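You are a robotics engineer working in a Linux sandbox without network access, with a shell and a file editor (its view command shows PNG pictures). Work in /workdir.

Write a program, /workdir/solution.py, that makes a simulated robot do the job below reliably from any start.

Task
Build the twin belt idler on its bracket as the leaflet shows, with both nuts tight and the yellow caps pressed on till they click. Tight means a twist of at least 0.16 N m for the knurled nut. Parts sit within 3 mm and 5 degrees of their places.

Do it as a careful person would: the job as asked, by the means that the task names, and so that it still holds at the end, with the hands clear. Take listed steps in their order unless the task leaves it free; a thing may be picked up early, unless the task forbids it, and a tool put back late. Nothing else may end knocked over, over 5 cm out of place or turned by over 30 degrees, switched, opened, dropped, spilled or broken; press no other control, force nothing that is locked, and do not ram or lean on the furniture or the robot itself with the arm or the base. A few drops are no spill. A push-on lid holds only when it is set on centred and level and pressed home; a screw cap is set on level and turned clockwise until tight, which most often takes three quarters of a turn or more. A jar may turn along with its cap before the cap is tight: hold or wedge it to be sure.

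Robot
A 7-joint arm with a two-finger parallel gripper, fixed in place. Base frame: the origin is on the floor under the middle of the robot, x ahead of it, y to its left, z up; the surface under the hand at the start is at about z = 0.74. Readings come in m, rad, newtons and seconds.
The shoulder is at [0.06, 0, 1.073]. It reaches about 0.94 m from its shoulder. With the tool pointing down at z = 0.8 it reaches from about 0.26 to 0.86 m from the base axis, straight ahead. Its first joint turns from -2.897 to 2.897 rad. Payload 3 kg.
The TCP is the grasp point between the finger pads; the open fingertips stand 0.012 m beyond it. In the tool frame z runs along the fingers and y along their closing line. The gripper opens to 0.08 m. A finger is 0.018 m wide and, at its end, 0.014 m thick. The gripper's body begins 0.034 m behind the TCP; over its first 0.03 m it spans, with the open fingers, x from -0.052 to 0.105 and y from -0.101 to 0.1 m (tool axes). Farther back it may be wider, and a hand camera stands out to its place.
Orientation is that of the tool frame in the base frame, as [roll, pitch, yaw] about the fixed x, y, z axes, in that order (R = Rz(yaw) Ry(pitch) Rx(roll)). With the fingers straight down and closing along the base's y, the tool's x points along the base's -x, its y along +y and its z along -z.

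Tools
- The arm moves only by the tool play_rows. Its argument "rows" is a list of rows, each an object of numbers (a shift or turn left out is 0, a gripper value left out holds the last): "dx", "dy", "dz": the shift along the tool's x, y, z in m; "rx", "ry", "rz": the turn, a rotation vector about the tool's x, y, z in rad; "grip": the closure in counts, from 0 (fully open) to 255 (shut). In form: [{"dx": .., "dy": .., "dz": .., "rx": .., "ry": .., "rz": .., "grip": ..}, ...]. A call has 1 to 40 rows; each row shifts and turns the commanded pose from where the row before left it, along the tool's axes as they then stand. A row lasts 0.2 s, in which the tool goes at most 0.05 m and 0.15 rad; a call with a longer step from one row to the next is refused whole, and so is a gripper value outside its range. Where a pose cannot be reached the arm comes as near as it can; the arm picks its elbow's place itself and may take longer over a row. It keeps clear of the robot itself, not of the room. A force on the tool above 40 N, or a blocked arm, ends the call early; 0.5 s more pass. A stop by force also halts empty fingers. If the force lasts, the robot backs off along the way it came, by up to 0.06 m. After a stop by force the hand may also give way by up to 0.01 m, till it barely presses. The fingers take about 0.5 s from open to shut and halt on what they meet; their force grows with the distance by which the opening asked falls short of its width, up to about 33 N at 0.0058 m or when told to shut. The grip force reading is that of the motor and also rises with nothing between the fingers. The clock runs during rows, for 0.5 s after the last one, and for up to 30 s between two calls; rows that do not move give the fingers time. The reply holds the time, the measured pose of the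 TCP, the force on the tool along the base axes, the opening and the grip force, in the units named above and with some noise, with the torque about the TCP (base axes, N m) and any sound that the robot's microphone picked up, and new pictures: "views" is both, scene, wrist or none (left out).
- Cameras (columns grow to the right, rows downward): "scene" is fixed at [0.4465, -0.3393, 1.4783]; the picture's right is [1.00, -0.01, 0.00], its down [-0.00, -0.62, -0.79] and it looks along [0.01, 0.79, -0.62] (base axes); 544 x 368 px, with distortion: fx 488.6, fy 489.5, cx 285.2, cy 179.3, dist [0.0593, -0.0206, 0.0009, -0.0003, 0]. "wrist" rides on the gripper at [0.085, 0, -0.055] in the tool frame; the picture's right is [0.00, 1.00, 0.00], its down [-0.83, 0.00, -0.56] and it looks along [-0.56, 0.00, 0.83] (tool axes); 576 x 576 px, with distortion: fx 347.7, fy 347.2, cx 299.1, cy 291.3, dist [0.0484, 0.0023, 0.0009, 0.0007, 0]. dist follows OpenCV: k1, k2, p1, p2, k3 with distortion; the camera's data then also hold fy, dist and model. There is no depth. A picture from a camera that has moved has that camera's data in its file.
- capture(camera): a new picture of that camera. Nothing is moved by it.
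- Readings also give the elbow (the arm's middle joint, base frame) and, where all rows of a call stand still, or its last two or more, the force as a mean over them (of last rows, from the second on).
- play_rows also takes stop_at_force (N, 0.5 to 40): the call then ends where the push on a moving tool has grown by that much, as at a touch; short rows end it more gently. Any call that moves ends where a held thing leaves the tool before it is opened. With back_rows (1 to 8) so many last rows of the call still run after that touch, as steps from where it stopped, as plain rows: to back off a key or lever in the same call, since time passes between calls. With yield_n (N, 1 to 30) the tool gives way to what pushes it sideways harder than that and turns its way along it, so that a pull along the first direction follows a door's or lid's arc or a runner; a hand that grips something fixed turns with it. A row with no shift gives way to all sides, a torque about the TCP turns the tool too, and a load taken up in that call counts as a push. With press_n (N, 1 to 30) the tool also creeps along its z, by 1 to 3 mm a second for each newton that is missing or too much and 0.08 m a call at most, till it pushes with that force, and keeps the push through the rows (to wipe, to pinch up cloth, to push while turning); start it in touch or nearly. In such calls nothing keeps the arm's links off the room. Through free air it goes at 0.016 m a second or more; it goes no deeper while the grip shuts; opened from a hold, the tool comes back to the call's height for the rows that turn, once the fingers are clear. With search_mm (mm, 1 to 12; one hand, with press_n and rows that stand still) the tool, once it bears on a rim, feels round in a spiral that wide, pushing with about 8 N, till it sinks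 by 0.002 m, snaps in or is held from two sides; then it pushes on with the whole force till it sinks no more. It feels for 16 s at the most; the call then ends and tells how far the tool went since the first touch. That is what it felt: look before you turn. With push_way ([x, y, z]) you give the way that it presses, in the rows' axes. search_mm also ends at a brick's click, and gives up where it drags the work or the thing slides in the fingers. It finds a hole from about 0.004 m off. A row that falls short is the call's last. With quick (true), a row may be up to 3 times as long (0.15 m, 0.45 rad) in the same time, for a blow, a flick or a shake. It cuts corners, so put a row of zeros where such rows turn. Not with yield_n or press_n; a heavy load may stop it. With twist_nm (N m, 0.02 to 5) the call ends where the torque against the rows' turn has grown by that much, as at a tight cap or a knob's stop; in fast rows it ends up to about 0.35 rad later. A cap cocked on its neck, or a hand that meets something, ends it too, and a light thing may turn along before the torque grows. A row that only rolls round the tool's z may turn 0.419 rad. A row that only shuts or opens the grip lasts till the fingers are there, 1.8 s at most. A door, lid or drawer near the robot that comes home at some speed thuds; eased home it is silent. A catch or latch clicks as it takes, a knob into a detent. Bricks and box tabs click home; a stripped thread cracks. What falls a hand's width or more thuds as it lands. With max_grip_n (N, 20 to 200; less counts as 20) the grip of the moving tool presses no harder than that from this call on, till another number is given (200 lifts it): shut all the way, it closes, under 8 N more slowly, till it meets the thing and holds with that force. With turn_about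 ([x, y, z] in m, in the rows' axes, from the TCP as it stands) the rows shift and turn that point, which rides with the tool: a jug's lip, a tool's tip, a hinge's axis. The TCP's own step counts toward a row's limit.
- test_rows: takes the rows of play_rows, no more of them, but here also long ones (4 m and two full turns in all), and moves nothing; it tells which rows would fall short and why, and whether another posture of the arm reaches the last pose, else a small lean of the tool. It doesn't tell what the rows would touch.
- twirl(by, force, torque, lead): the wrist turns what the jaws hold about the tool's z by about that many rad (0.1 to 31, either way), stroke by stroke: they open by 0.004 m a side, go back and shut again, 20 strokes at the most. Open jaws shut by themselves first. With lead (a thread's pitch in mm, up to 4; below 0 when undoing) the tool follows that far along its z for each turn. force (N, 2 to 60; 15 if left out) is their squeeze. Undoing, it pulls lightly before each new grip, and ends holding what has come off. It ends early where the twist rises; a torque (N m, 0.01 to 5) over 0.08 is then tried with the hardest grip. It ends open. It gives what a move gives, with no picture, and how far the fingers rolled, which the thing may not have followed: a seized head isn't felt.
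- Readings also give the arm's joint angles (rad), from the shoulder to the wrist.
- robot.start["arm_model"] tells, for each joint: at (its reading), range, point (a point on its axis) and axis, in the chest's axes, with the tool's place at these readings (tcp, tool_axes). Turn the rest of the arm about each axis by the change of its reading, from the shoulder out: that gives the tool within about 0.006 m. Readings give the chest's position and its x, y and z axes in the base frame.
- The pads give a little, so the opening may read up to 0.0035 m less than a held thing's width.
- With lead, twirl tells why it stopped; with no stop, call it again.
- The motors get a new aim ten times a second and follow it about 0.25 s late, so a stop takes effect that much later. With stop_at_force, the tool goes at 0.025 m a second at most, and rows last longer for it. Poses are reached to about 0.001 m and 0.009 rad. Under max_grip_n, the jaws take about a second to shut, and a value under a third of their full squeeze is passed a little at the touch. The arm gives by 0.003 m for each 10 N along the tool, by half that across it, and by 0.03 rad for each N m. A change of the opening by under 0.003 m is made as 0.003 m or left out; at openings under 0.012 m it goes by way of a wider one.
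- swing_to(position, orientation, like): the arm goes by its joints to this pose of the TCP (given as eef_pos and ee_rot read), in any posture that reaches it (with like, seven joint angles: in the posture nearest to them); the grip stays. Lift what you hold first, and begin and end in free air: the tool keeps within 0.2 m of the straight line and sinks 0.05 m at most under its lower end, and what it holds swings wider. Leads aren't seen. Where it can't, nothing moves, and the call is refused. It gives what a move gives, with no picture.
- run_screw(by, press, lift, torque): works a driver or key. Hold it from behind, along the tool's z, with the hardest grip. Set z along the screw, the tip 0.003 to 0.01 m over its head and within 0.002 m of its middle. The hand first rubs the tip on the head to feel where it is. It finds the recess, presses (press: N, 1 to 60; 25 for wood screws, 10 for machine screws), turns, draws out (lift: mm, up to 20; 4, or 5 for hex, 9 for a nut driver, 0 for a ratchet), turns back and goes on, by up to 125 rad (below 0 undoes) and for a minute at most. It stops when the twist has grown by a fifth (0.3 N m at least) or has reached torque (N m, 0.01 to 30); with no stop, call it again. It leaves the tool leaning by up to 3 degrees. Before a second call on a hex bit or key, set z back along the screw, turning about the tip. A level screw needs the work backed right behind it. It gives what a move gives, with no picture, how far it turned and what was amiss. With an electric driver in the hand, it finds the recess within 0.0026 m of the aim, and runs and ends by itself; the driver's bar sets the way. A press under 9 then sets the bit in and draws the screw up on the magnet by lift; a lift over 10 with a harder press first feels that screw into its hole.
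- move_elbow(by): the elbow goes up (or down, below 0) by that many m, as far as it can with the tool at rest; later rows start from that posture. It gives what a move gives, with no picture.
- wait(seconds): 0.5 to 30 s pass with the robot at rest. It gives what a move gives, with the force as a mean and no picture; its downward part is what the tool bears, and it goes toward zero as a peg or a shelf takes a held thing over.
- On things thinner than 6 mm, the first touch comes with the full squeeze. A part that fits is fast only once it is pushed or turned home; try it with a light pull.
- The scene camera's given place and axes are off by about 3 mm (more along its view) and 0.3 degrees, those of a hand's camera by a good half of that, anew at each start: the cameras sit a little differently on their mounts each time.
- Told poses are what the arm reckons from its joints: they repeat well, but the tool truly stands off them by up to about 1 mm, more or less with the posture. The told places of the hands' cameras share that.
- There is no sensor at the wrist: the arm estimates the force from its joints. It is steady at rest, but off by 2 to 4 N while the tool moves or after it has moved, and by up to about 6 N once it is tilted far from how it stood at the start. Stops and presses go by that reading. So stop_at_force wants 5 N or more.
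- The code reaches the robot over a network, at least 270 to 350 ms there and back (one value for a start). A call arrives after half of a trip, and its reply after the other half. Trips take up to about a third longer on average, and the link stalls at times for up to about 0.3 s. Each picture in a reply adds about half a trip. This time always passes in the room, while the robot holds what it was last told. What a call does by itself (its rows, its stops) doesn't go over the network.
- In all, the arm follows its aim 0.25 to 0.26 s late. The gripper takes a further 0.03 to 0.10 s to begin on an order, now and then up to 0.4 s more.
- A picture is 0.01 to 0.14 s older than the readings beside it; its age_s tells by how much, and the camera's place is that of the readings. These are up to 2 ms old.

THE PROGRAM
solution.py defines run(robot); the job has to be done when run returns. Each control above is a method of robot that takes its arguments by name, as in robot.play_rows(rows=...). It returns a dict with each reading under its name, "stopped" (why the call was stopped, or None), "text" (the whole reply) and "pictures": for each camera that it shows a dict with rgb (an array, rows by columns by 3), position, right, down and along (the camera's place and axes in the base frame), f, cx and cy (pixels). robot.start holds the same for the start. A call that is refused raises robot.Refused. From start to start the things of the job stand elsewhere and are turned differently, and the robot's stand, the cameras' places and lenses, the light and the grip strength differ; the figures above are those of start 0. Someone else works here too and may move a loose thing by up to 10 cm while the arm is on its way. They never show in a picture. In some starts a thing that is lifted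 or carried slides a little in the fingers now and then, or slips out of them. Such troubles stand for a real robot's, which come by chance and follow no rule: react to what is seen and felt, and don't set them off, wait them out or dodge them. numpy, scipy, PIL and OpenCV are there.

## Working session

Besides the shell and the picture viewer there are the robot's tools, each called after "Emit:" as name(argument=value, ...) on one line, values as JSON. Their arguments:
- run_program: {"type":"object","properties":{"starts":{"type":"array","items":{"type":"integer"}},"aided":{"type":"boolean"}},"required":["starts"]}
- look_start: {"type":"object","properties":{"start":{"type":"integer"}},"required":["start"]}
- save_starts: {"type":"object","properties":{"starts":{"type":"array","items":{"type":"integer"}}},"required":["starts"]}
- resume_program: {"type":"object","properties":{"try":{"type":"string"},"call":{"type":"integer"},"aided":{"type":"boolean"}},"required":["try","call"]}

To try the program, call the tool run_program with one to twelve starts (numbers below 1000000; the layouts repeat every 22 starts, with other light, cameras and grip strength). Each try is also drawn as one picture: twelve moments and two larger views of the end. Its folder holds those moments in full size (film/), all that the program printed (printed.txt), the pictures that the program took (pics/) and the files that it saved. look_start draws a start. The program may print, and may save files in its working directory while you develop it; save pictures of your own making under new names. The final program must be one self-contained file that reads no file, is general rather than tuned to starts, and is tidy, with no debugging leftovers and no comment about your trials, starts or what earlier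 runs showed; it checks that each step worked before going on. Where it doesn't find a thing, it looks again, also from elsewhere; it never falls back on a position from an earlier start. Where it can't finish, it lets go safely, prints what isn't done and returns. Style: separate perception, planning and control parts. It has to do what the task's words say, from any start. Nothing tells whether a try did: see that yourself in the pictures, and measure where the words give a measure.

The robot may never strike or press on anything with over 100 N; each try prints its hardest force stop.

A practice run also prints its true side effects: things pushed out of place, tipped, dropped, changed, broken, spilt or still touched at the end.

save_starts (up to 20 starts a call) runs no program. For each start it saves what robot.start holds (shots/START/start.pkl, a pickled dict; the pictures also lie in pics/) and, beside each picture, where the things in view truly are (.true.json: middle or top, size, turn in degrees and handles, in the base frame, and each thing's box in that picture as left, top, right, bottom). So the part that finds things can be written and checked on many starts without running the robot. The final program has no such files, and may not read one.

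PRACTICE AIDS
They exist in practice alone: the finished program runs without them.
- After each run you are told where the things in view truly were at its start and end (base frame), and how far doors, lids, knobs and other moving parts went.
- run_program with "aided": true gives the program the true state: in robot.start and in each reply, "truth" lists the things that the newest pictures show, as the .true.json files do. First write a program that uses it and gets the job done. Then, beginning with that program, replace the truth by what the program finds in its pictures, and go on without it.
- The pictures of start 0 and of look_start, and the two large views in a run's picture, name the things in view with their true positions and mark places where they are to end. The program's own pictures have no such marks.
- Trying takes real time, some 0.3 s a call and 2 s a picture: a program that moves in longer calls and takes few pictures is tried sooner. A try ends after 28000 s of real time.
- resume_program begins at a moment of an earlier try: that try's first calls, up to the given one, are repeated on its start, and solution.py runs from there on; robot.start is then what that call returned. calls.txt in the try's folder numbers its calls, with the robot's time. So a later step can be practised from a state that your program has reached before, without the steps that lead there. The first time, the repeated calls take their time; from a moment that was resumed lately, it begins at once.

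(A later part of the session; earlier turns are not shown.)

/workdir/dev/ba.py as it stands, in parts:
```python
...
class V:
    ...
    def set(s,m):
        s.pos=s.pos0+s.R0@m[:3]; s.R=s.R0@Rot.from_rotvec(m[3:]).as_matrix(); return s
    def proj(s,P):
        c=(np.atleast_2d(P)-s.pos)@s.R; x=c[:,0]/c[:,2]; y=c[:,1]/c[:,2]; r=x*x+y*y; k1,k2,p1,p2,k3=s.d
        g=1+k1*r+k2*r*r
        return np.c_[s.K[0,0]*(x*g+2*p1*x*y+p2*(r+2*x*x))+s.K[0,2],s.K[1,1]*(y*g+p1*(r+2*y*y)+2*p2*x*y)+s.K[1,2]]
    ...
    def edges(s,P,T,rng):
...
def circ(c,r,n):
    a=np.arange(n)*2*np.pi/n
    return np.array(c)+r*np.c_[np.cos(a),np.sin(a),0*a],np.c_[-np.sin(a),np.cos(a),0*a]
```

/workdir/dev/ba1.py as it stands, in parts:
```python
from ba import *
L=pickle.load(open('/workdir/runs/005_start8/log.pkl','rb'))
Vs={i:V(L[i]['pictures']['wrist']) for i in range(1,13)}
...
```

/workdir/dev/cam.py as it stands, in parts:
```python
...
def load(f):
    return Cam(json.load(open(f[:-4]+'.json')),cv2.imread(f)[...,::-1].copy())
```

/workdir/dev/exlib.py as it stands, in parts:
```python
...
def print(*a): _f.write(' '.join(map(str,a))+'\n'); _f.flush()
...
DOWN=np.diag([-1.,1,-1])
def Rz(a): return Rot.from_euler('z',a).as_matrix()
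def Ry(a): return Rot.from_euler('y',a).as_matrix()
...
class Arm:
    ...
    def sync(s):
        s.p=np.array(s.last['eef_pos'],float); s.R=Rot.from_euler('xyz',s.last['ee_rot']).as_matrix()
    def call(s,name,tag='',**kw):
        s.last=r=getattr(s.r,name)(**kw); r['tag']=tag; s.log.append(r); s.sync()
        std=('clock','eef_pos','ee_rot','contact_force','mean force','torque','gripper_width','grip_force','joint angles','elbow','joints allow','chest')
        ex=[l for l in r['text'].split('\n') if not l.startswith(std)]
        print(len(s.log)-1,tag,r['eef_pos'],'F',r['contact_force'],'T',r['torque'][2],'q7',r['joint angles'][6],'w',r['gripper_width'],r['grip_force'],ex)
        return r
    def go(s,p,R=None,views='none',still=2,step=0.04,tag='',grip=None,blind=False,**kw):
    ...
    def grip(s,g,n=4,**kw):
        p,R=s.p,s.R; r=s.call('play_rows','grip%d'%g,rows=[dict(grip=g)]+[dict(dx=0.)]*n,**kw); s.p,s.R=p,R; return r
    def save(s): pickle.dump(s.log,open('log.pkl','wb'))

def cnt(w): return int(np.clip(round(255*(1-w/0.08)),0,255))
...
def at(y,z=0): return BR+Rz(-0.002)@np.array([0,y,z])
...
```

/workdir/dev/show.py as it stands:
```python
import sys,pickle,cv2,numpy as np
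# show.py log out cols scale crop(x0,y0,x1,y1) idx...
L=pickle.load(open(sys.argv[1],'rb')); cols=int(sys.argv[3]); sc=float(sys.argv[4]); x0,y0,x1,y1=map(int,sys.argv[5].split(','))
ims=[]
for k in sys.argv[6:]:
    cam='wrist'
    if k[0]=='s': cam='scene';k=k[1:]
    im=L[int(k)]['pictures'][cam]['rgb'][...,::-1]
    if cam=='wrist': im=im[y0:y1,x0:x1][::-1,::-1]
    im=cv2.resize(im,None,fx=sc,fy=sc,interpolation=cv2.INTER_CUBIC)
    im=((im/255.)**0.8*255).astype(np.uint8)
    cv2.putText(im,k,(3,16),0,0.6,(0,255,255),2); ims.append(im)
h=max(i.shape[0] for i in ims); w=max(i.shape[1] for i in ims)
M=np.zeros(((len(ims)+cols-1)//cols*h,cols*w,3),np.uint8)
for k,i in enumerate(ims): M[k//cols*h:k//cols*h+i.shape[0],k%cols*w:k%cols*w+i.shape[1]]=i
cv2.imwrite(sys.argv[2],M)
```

```bash
cd /workdir; cat dev/exlib.py > solution.py; cat >> solution.py <<'E'
def run(robot):
    a=Arm(robot)
    import builtins
    S=dict(dx=0.)
    def P(rows,**k):
        r=robot.play_rows(rows=rows,**k); a.last=r; a.sync(); return r
    def nut(r): return [(t['yaw'],t['foot_top_z']) for t in r['truth'] if 'nut' in t['name'] and t['centre'][2]>0.8]
    P([dict(grip=255),S])
    for k,by in enumerate([2.0,0.6,0.3]+[0.15]*10+[0.06]*10):
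        n=int(np.ceil(by/0.1)) if by>0.2 else 3
        r=P([dict(rz=by/n)]*n,views='wrist')
        o=P([dict(grip=cnt(0.034))]); c=P([dict(grip=255)])
        print(k,by,'hand',round(np.degrees(r['ee_rot'][2]),1),'nut',nut(r),'T',r['torque'][2],o['torque'][2],round(r['torque'][2]-o['torque'][2],2),'w',r['gripper_width'],r.get('heard'),o.get('heard'))
    for tw in (0.3,0.3,0.35,0.35,0.4,0.4,0.45,0.45,0.5,0.6):
        r=P([dict(rz=0.05)]*8,views='wrist',twist_nm=tw)
        print(tw,'hand',round(np.degrees(r['ee_rot'][2]),1),'nut',nut(r),r['stopped'],r['torque'][2],r.get('heard'))
        o=P([dict(grip=cnt(0.034)),dict(grip=255)])
    a.save()
E
```

```text
(no output)
```

Emit:
resume_program(try="runs/009_start8", call=145, aided=true)

```text
start 8: the program ran to its end; ended at 507 s after 90 calls; force stops 0; side effects: idler nut0 is still touched; picture: runs/010_start8/film.png
truly, at the start (base frame, m): spacer ring middle [0.631, 0.476, 0.753], turned -100.0 degrees; ball bearing middle [0.711, 0.469, 0.753], turned -100.0 degrees; ball bearing middle [0.689, 0.347, 0.753], turned -100.0 degrees; distance tube middle [0.609, 0.358, 0.755], turned -100.0 degrees; plain pulley middle [0.809, -0.166, 0.764], turned -83.0 degrees; dust shield middle [0.727, -0.176, 0.753], turned -83.0 degrees; rubber mount middle [0.781, 0.408, 0.758], turned -100.0 degrees; mount liner middle [0.841, -0.334, 0.761], turned -83.0 degrees; spacer ring middle [0.62, 0.417, 0.753], turned -100.0 degrees; ball bearing middle [0.7, 0.408, 0.753], turned -100.0 degrees; ball bearing middle [0.678, 0.286, 0.753], turned -100.0 degrees; distance tube middle [0.599, 0.304, 0.755], turned -100.0 degrees; ribbed pulley middle [0.819, -0.256, 0.764], turned -83.0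 degrees; dust shield middle [0.737, -0.26, 0.753], turned -83.0 degrees; rubber mount middle [0.765, 0.319, 0.758], turned -100.0 degrees; mount liner middle [0.781, -0.341, 0.761], turned -83.0 degrees
truly, at the end (base frame, m): spacer ring middle [0.631, 0.476, 0.753], turned -100.0 degrees; ball bearing middle [0.711, 0.469, 0.753], turned -100.0 degrees; distance tube middle [0.609, 0.358, 0.755], turned -100.0 degrees; plain pulley middle [0.741, 0.092, 0.789], turned -84.0 degrees; dust shield middle [0.741, 0.091, 0.811], turned -84.0 degrees; rubber mount middle [0.781, 0.408, 0.758], turned -100.0 degrees; mount liner middle [0.841, -0.334, 0.761], turned -83.0 degrees; ball bearing middle [0.7, 0.408, 0.753], turned -100.0 degrees; ribbed pulley middle [0.819, -0.256, 0.764], turned -83.0 degrees; dust shield middle [0.737, -0.26, 0.753], turned -83.0 degrees; rubber mount middle [0.741, 0.143, 0.76], turned -85.0 degrees; mount liner middle [0.665, 0.194, 0.749], turned -93.0 degrees; knurled nut middle [0.74, 0.091, 0.823], turned -172.0 degrees; thread cap middle [0.667, -0.299, 0.755], turned -83.0 degrees; knurled nut middle [0.66, -0.236, 0.754], turned -83.0 degrees; thread cap middle [0.674, -0.353, 0.755], turned -83.0 degrees
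```

```bash
cd /workdir; cat runs/010*/log.txt | cut -c1-160
```

```text
0 2.0 hand -100.2 nut [(-20.0, [0.817, 0.829])] T -0.23 -0.2 -0.03 w 0.0293 None None
1 0.6 hand -134.8 nut [(-55.0, [0.817, 0.829])] T 0.06 0.08 -0.02 w 0.0293 None None
2 0.3 hand -151.8 nut [(-72.0, [0.817, 0.829])] T -0.11 -0.1 -0.01 w 0.0293 None None
3 0.15 hand -160.2 nut [(-80.0, [0.817, 0.829])] T -0.06 -0.07 0.01 w 0.0293 None None
4 0.15 hand -169.0 nut [(-89.0, [0.817, 0.829])] T -0.08 -0.11 0.03 w 0.0293 None None
5 0.15 hand -177.6 nut [(-98.0, [0.817, 0.829])] T 0.01 0.02 -0.01 w 0.0293 None None
6 0.15 hand 173.8 nut [(-106.0, [0.817, 0.829])] T -0.07 -0.06 -0.01 w 0.0293 None None
7 0.15 hand 165.2 nut [(-115.0, [0.817, 0.829])] T -0.26 -0.25 -0.01 w 0.0293 None None
8 0.15 hand 156.8 nut [(-123.0, [0.817, 0.829])] T -0.03 -0.05 0.02 w 0.0292 None None
9 0.15 hand 148.2 nut [(-132.0, [0.817, 0.829])] T -0.05 -0.05 0.0 w 0.0292 None None
10 0.15 hand 139.5 nut [(-141.0, [0.817, 0.829])] T -0.04 -0.03 -0.01 w 0.0292 None None
11 0.15 hand 131.2 nut [(-149.0, [0.817, 0.829])] T 0.02 0.02 0.0 w 0.0292 None None
12 0.15 hand 122.6 nut [(-157.0, [0.817, 0.829])] T -0.04 -0.04 0.0 w 0.0293 None None
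13 0.06 hand 119.1 nut [(-161.0, [0.817, 0.829])] T 0.0 -0.12 0.12 w 0.0293 None None
14 0.06 hand 115.6 nut [(-164.0, [0.817, 0.829])] T 0.08 -0.07 0.15 w 0.0293 None None
15 0.06 hand 112.4 nut [(-166.0, [0.817, 0.829])] T 0.16 -0.07 0.23 w 0.0293 None None
16 0.06 hand 109.1 nut [(-168.0, [0.817, 0.829])] T -0.04 -0.14 0.1 w 0.0293 None None
17 0.06 hand 105.6 nut [(-170.0, [0.817, 0.829])] T 0.19 -0.11 0.3 w 0.0294 None None
18 0.06 hand 102.2 nut [(-171.0, [0.817, 0.829])] T 0.02 -0.12 0.14 w 0.0294 None None
19 0.06 hand 98.8 nut [(-171.0, [0.817, 0.829])] T 0.06 -0.15 0.21 w 0.0294 None None
20 0.06 hand 95.1 nut [(-171.0, [0.817, 0.829])] T 0.07 -0.2 0.27 w 0.0294 None None
21 0.06 hand 91.6 nut [(-171.0, [0.817, 0.829])] T 0.13 -0.14 0.27 w 0.0293 None None
22 0.06 hand 88.3 nut [(-171.0, [0.817, 0.829])] T -0.02 -0.13 0.11 w 0.0292 None None
0.3 hand 84.4 nut [(-171.0, [0.817, 0.829])] stopped in row 3: the torque grew by the amount asked; the commanded pose is now the measured one -0.4 None
0.3 hand 70.1 nut [(-171.0, [0.817, 0.829])] stopped in row 6: the torque grew by the amount asked; the commanded pose is now the measured one -0.31 None
0.35 hand 48.1 nut [(-172.0, [0.817, 0.829])] None -0.01 None
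0.35 hand 44.7 nut [(-172.0, [0.817, 0.829])] stopped in row 3: the torque grew by the amount asked; the commanded pose is now the measured one -0.4 None
0.4 hand 40.4 nut [(-172.0, [0.817, 0.829])] stopped in row 3: the torque grew by the amount asked; the commanded pose is now the measured one -0.18 None
0.4 hand 33.0 nut [(-172.0, [0.817, 0.829])] None -0.1 None
0.45 hand 32.9 nut [(-172.0, [0.817, 0.829])] None -0.06 None
0.45 hand 32.9 nut [(-172.0, [0.817, 0.829])] None -0.01 None
0.5 hand 32.8 nut [(-172.0, [0.817, 0.829])] None -0.01 None
0.6 hand 32.8 nut [(-172.0, [0.817, 0.829])] None -0.01 None
```

```bash
cd /workdir; cat dev/exlib.py > solution.py; cat >> solution.py <<'E'
def run(robot):
    a=Arm(robot)
    S=dict(dx=0.)
    def pose(az,tilt): # az: azimuth of camera side; tilt>0: camera side up
        return Rz(az)@Ry(-tilt)@Rz(np.pi)@DOWN
    def turn_to(az0,az1,p,tilt):
        a.go(p,pose((az0+az1)/2,tilt),still=0); a.go(p,pose(az1,tilt),still=0)
    def job(xy,h,dia,tilt,azp,y,z0,z1,g):
        az=np.arctan2(xy[1],xy[0]-.06)+2*np.pi; R=pose(az,tilt)
        o=np.array([0,0,h-0.004])-R@np.array([0,0,0.006])
        p=np.r_[xy,0.7485]+o
        a.go(p-R@[0,0,0.09],R,grip=cnt(dia+0.014)); a.go(p-R@[0,0,0.04],R,'wrist',tag='hover'); a.go(p,R,'wrist',step=0.015,tag='down'); a.grip(g,views='wrist')
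        a.go(p-R@[0,0,0.06],R,'wrist',step=0.02,tag='lift'); 
        a.go([0.72,p[1]*0.7,0.89],R)
        t=at(y); R=pose(azp,tilt); o=np.array([0,0,h-0.004])-R@np.array([0,0,0.006])
        turn_to(az,azp,np.r_[t[:2],0.89],tilt)
        a.go(at(y,z0+0.006)+o,R,'both',step=0.02,tag='above')
        a.go(at(y,z1-0.002)+o,R,'wrist',step=0.004,tag='insert',stop_at_force=7,blind=True)
        a.go(at(y,z1-0.006)+o,R,'wrist',step=0.004,tag='insert',stop_at_force=15,blind=True)
        a.grip(cnt(dia+0.012),views='wrist'); a.go(np.r_[a.p[:2],0.89],views='wrist',tag='up')
    turn_to(np.pi,2*np.pi,[0.65,0.2,0.92],0)
    job((0.781,0.408),0.021,0.03,0.24,2*np.pi-0.95,0.094,0,-0.012,cnt(0.025))
    a.go([0.7,-0.2,0.9],pose(-0.4,0.35))
    job((0.841,-0.334),0.026,0.022,0.45,2*np.pi-0.95,0.094,0.009,-0.009,255)
    a.go([0.55,-0.1,1.05],pose(-1.5,0),grip=255)
    c=robot.start['pictures']['scene']; C=c['position']+0.42*c['along']
    for k,(z,x) in enumerate(((c['down'],c['right']),(c['down'],c['along']),(c['down'],-c['along']),(c['right'],c['down']),(c['along'],c['right']),(-c['along'],c['right']))):
        R=np.c_[x,np.cross(z,x),z]
        try:
            a.call('swing_to','swing',position=list(C+0.06*z),orientation=list(Rot.from_matrix(R).as_euler('xyz')))
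            a.call('play_rows','look',rows=[S],views='scene')
        except robot.Refused as e: print(e)
    a.save()
E
```

```text
(no output)
```

Emit:
run_program(starts=[8], aided=true)

```text
start 8: the program ran to its end; ended at 101 s after 41 calls; force stops 0; side effects: none; picture: runs/011_start8/film.png
truly, at the start (base frame, m): spacer ring middle [0.631, 0.476, 0.753], turned -100.0 degrees; ball bearing middle [0.711, 0.469, 0.753], turned -100.0 degrees; ball bearing middle [0.689, 0.347, 0.753], turned -100.0 degrees; distance tube middle [0.609, 0.358, 0.755], turned -100.0 degrees; plain pulley middle [0.809, -0.166, 0.764], turned -83.0 degrees; dust shield middle [0.727, -0.176, 0.753], turned -83.0 degrees; rubber mount middle [0.781, 0.408, 0.758], turned -100.0 degrees; mount liner middle [0.841, -0.334, 0.761], turned -83.0 degrees; spacer ring middle [0.62, 0.417, 0.753], turned -100.0 degrees; ball bearing middle [0.7, 0.408, 0.753], turned -100.0 degrees; ball bearing middle [0.678, 0.286, 0.753], turned -100.0 degrees; distance tube middle [0.599, 0.304, 0.755], turned -100.0 degrees; ribbed pulley middle [0.819, -0.256, 0.764], turned -83.0 degrees; dust shield middle [0.737, -0.26, 0.753], turned -83.0 degrees; rubber mount middle [0.765, 0.319, 0.758], turned -100.0 degrees; mount liner middle [0.781, -0.341, 0.761], turned -83.0 degrees
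truly, at the end (base frame, m): spacer ring middle [0.631, 0.476, 0.753], turned -100.0 degrees; ball bearing middle [0.711, 0.469, 0.753], turned -100.0 degrees; ball bearing middle [0.689, 0.347, 0.753], turned -100.0 degrees; distance tube middle [0.609, 0.358, 0.755], turned -100.0 degrees; plain pulley middle [0.809, -0.166, 0.764], turned -83.0 degrees; dust shield middle [0.727, -0.176, 0.753], turned -83.0 degrees; rubber mount middle [0.74, 0.144, 0.76], turned 175.0 degrees; mount liner middle [0.677, 0.241, 0.749], turned -27.0 degrees; spacer ring middle [0.62, 0.417, 0.753], turned -100.0 degrees; ball bearing middle [0.7, 0.408, 0.753], turned -100.0 degrees; ball bearing middle [0.678, 0.286, 0.753], turned -100.0 degrees; distance tube middle [0.599, 0.304, 0.755], turned -100.0 degrees; ribbed pulley middle [0.819, -0.256, 0.764], turned -83.0 degrees; dust shield middle [0.737, -0.26, 0.753], turned -83.0 degrees; rubber mount middle [0.765, 0.319, 0.758], turned -100.0 degrees; mount liner middle [0.781, -0.341, 0.761], turned -83.0 degrees
```

```bash
cd /workdir; grep -v '^[0-9]*  [01]\.' runs/011*/log.txt | sed "s/; the commanded pose now lies on the row's line, as far along as the tool got//" | cut -c1-230
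```

```text
4 hover 0.8102 [0.7718, 0.4025, 0.8098] F [-1.1, 1.6, 0.0] T -0.2 q7 -2.986 w 0.044 0.1 []
5 down 0.7713 [0.7802, 0.407, 0.7712] F [-1.3, 1.6, 2.0] T -0.19 q7 -3.021 w 0.044 0.1 []
6 grip175 [0.7798, 0.4073, 0.7714] F [-3.0, 0.7, 1.6] T -0.14 q7 -3.019 w 0.0269 5.9 []
7 lift 0.8296 [0.7672, 0.4004, 0.8292] F [-0.4, -0.5, -0.4] T -0.14 q7 -3.005 w 0.0269 5.5 []
11 above 0.7917 [0.739, 0.145, 0.7919] F [0.6, 0.8, 1.7] T -0.09 q7 -1.742 w 0.0269 6.2 []
12 insert 0.7717 [0.74, 0.1444, 0.7766] F [-0.3, 0.8, 1.3] T -0.06 q7 -1.747 w 0.0266 7.3 ["stopped in row 7: the force on the tool changed by as much as was asked"]
13 insert 0.7677 [0.7402, 0.1447, 0.7766] F [-2.8, 1.3, 1.9] T 0.01 q7 -1.745 w 0.0266 7.1 ["stopped in row 4: the force on the tool changed by as much as was asked"]
14 grip121 [0.7401, 0.1444, 0.7766] F [-2.9, 0.4, 0.9] T 0.04 q7 -1.745 w 0.0418 0.1 []
15 up 0.8900 [0.7402, 0.1446, 0.8895] F [0.2, -0.9, 0.3] T 0.09 q7 -1.78 w 0.0418 0.1 []
18 hover 0.8119 [0.8234, -0.3258, 0.8114] F [0.4, 0.5, 0.1] T -0.05 q7 -3.074 w 0.0358 0.0 []
19 down 0.7759 [0.8386, -0.3328, 0.7758] F [-1.5, -1.2, 0.7] T -0.01 q7 -3.082 w 0.0358 0.1 []
20 grip255 [0.8386, -0.3328, 0.7758] F [-1.0, -0.7, 1.3] T 0.01 q7 -3.072 w 0.0212 22.8 []
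21 lift 0.8299 [0.8145, -0.3224, 0.8295] F [-0.8, 0.8, 0.3] T 0.08 q7 -3.072 w 0.0212 23.2 []
25 above 0.8053 [0.7398, 0.1458, 0.8054] F [-0.2, 0.8, -0.1] T -0.14 q7 -1.634 w 0.0212 23.1 []
26 insert 0.7793 [0.74, 0.1456, 0.7982] F [-2.1, -0.1, 4.0] T 0.16 q7 -1.63 w 0.0212 23.1 ["stopped in row 4: the force on the tool changed by as much as was asked"]
27 insert 0.7753 [0.7401, 0.1458, 0.797] F [0.1, -0.3, 1.0] T -0.1 q7 -1.627 w 0.0212 22.6 ["stopped in row 4: the force on the tool changed by as much as was asked"]
28 grip147 [0.74, 0.1458, 0.7965] F [0.3, -0.5, 0.8] T -0.04 q7 -1.625 w 0.0342 0.0 []
29 up 0.8900 [0.7401, 0.1452, 0.8899] F [-1.6, 2.1, 0.2] T -0.21 q7 -1.665 w 0.0342 0.1 []
31 swing [0.3631, -0.3091, 1.1825] F [-1.4, 2.2, -1.2] T -0.01 q7 -2.723 w 0.0 17.1 []
32 look [0.3632, -0.3094, 1.1823] F [-1.3, 2.2, -0.7] T 0.01 q7 -2.721 w 0.0 17.1 []
33 swing [0.363, -0.3093, 1.1825] F [-2.0, 1.6, 0.7] T 0.11 q7 1.035 w 0.0 16.6 []
34 look [0.363, -0.3093, 1.1825] F [-2.0, 1.4, 0.8] T 0.09 q7 1.035 w 0.0 16.9 []
35 swing [0.3639, -0.3096, 1.1828] F [-1.1, 1.6, 1.7] T 0.03 q7 -1.187 w 0.0 17.0 []
36 look [0.3637, -0.3095, 1.183] F [-1.2, 1.8, 1.9] T 0.04 q7 -1.185 w 0.0 17.1 []
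37 swing [0.4355, -0.314, 1.2271] F [-3.8, -2.8, 0.9] T 0.39 q7 1.154 w 0.0 16.8 []
38 look [0.4355, -0.3142, 1.2271] F [-3.6, -2.6, 0.8] T 0.38 q7 1.152 w 0.0 17.1 []
39 swing [0.4153, -0.2428, 1.1862] F [-2.7, -0.6, -2.4] T -0.16 q7 -2.845 w 0.0 17.5 []
40 look [0.4154, -0.2428, 1.1861] F [-2.8, -0.6, -2.5] T -0.16 q7 -2.845 w 0.0 16.4 []
it found no way there; nothing moved
```

```bash
cd /workdir; python3 dev/show.py runs/011_start8/log.pkl pics/t.png 4 1.3 150,220,450,500 6 11 13 20 21 25 26 27; cat > dev/hand.py <<'E'
from ba import *
L=pickle.load(open('/workdir/runs/011_start8/log.pkl','rb'))
ims=[]
for i,(ax,ay,o) in {32:(0,2,(0,0,0)),34:(1,2,(-0.045,0,0)),36:(1,2,(0.085,0,0)),40:(0,1,(0,0,-0.06))}.items():
    r=L[i]; v=V(r['pictures']['scene']); R=Rot.from_euler('xyz',r['ee_rot']).as_matrix()
    u,w=np.meshgrid(np.arange(-0.13,0.13,0.0004),np.arange(-0.15,0.04,0.0004) if ay==2 else np.arange(-0.095,0.095,0.0004))
    P=np.zeros((u.size,3))+o; P[:,ax]=u.ravel(); P[:,ay]=w.ravel()
    q=v.proj(P@R.T+r['eef_pos']).astype(np.float32).reshape(*u.shape,2)
    im=cv2.remap(v.rgb[...,::-1].copy(),q[...,0],q[...,1],cv2.INTER_CUBIC)[:475]; im=((im/255.)**0.7*255).astype(np.uint8)
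    for k in range(-12,13,2):
        x=int((k*0.01+0.13)/0.0004); im[::4,x]=(0,0,255); cv2.putText(im,str(k*10),(x-10,12),0,0.35,(255,0,0))
    for k in range(-14,10,2):
        y=int((k*0.01-w[0,0])/0.0004)
        if 0<=y<475: im[y,::4]=(0,0,255); cv2.putText(im,str(k*10),(0,y),0,0.35,(255,0,0))
    ims.append(im)
cv2.imwrite('/workdir/pics/t2.png',np.vstack([np.hstack(ims[:2]),np.hstack(ims[2:])]))
E
cd dev; python3 hand.py
```

```text
(no output)
```

View /workdir/pics/t.png

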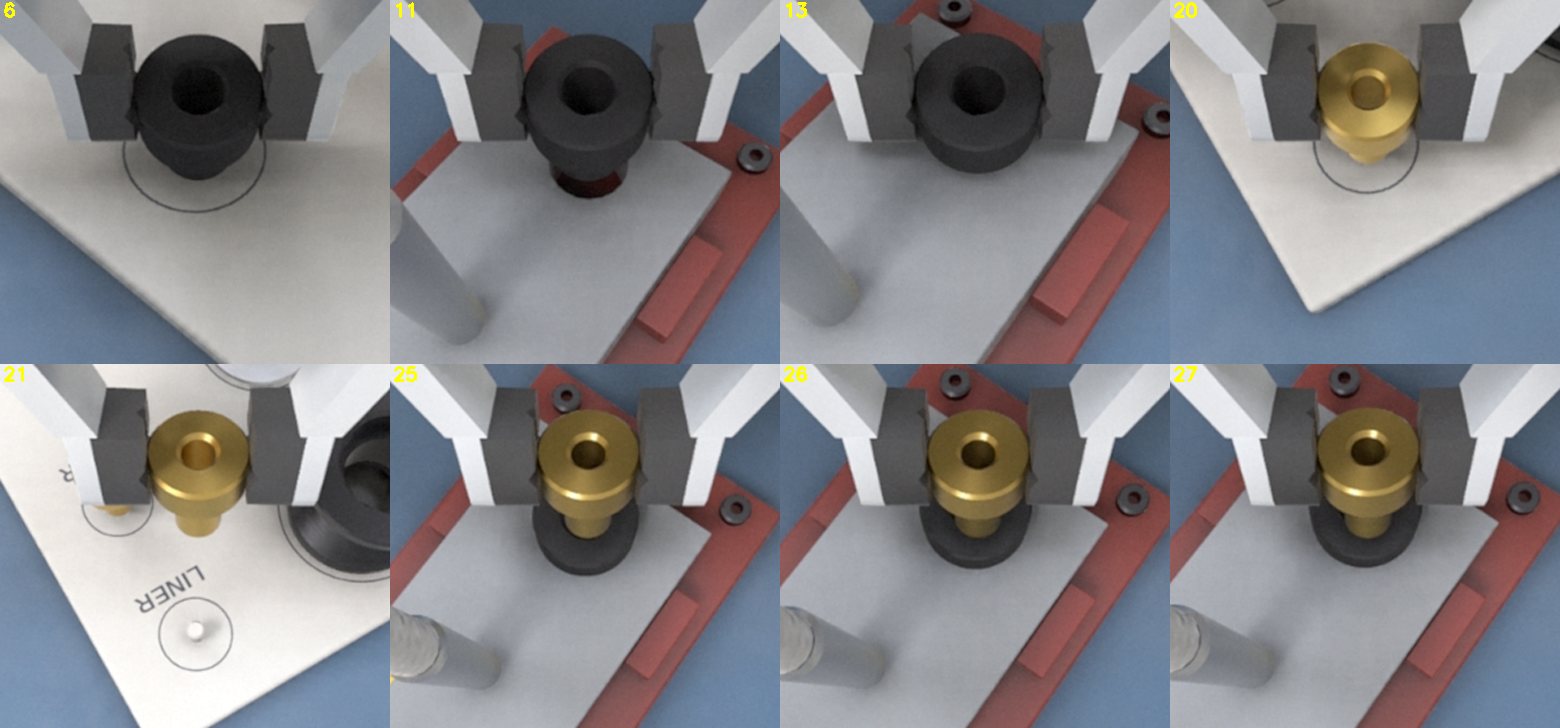

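View /workdir/pics/t2.png

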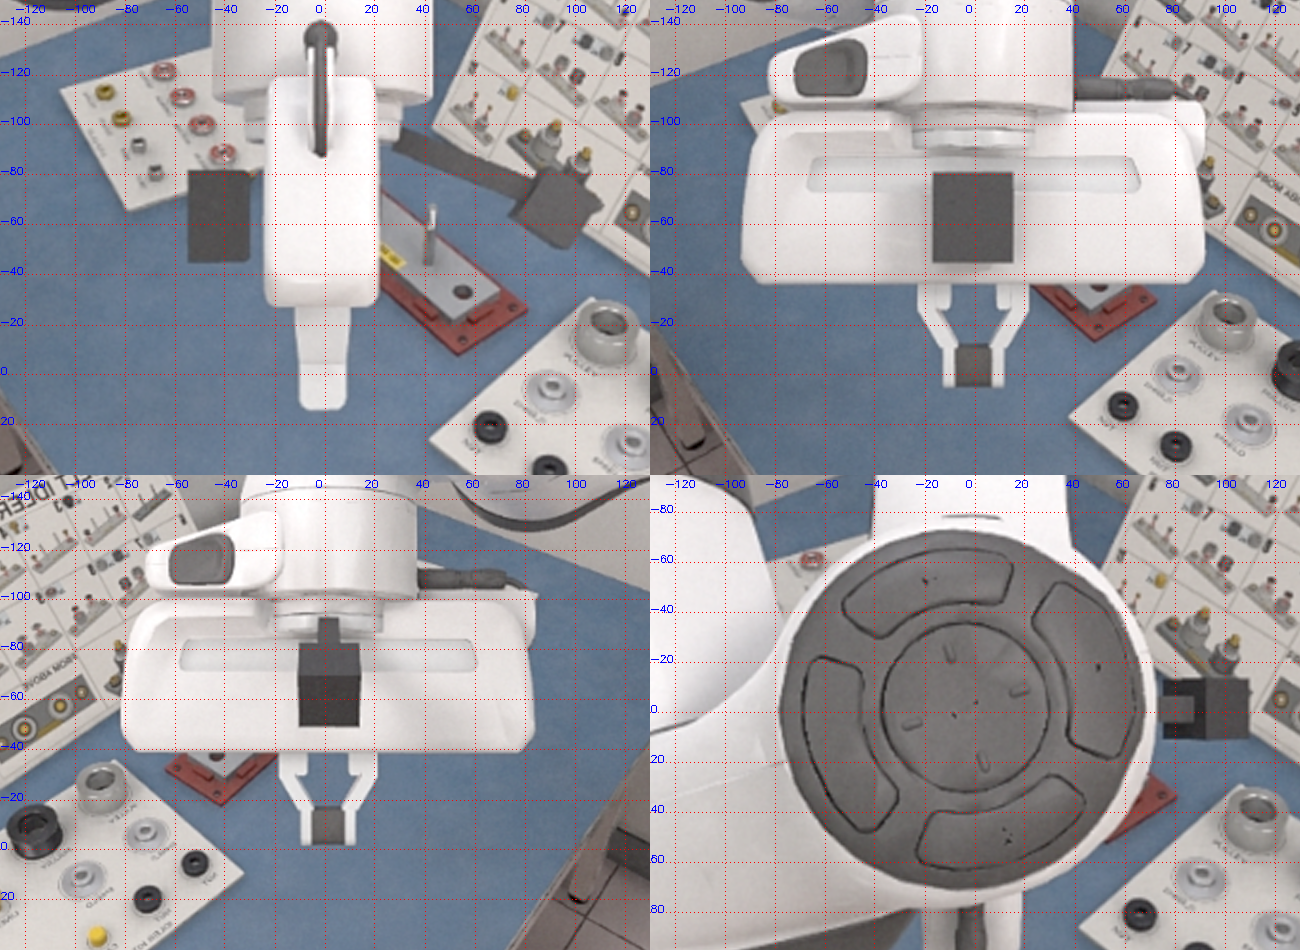

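```bash
cd /workdir; cat > dev/prof.py <<'E'
from ba import *
L=pickle.load(open('/workdir/runs/005_start8/log.pkl','rb')); x8=np.load('x8.npy')
def view(i): return V(L[i]['pictures']['wrist']).set(x8[:6])
# side elevation: resample the picture on the vertical plane through the axis, square to the view
items=[('mount',(0.765,0.319),44,[(15,21),(15,12),(9,0),(6.5,21)]),('liner',(0.781,-0.341),55,[(11,26),(11,18),(5.5,0),(3.5,26)]),('spacer',(0.62,0.417),41,[(12,10),(12,0),(6.7,10)]),('bearing',(0.689,0.347),44,[(16,10),(16,0),(6.7,10),(13.8,10),(8.7,10)]),
('tube',(0.609,0.358),41,[(9,14),(9,0),(6.7,14)]),('plain',(0.809,-0.166),52,[(28,32),(28,0),(17,32)]),('ribbed',(0.819,-0.256),52,[(28,32),(28,29),(26,0),(17,32)]),('shield',(0.737,-0.26),49,[(23,1.5),(12,10),(12,3),(6.7,10)]),('nut',(0.66,-0.236),49,[(15,12),(15,0),(5.5,12)]),('cap',(0.667,-0.299),49,[(9,0),(9,12.5),(7,15)])]
ims=[]
for n,xy,i,rings in items:
    v=view(i); c=np.r_[xy,0.7488]
    def pts(c):
        P=[];T=[]
        for r,z in rings:
            p,t=circ(c+[0,0,z/1000],r/1000,48)
            if z<max(q[1] for q in rings)-3: k=((p-c)[:,:2]@(v.pos-c)[:2])>0; p=p[k];t=t[k]
            P.append(p);T.append(t)
        return np.vstack(P),np.vstack(T)
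    P0,T=pts(c); d=np.zeros(3)
    for rng in (4,3,2):
        m,nn,ok=v.edges(P0+d,T,rng); d=least_squares(lambda d:np.r_[((v.proj(P0+d)-m)*nn).sum(1)[ok],d[2]*3000],d,loss='cauchy',f_scale=.5,x_scale=1e-3).x
    print(n,d*1000)
    uv=v.proj(P0+d); lo=uv.min(0); hi=uv.max(0); s=(hi-lo).max()*1.25; o=(lo+hi)/2-s/2; k=380/s
    im=cv2.warpAffine(v.rgb[...,::-1].copy(),np.array([[k,0,-o[0]*k],[0,k,-o[1]*k]]),(380,380),flags=cv2.INTER_CUBIC); im=((im/255.)**0.7*255).astype(np.uint8)
    for q in (uv-o)*k: cv2.circle(im,(int(round(q[0])),int(round(q[1]))),1,(0,255,0),-1)
    ims.append(im)
cv2.imwrite('/workdir/pics/t.png',np.vstack([np.hstack(ims[:5]),np.hstack(ims[5:])]))
E
cd dev; python3 prof.py
```

```text
mount [ 3.428 -0.929 -0.625]
liner [ 3.651 -1.167 -2.277]
spacer [ 5.784  0.033 -2.282]
bearing [ 0.862  0.002 -0.235]
tube [ 0.712 -0.545 -0.044]
plain [-0.101 -1.254 -0.05 ]
ribbed [ 0.277 -0.681 -0.216]
shield [-0.762 -1.258 -0.051]
nut [ 8.027 -0.354 -4.762]
cap [ 2.925 -1.6   -0.903]
```

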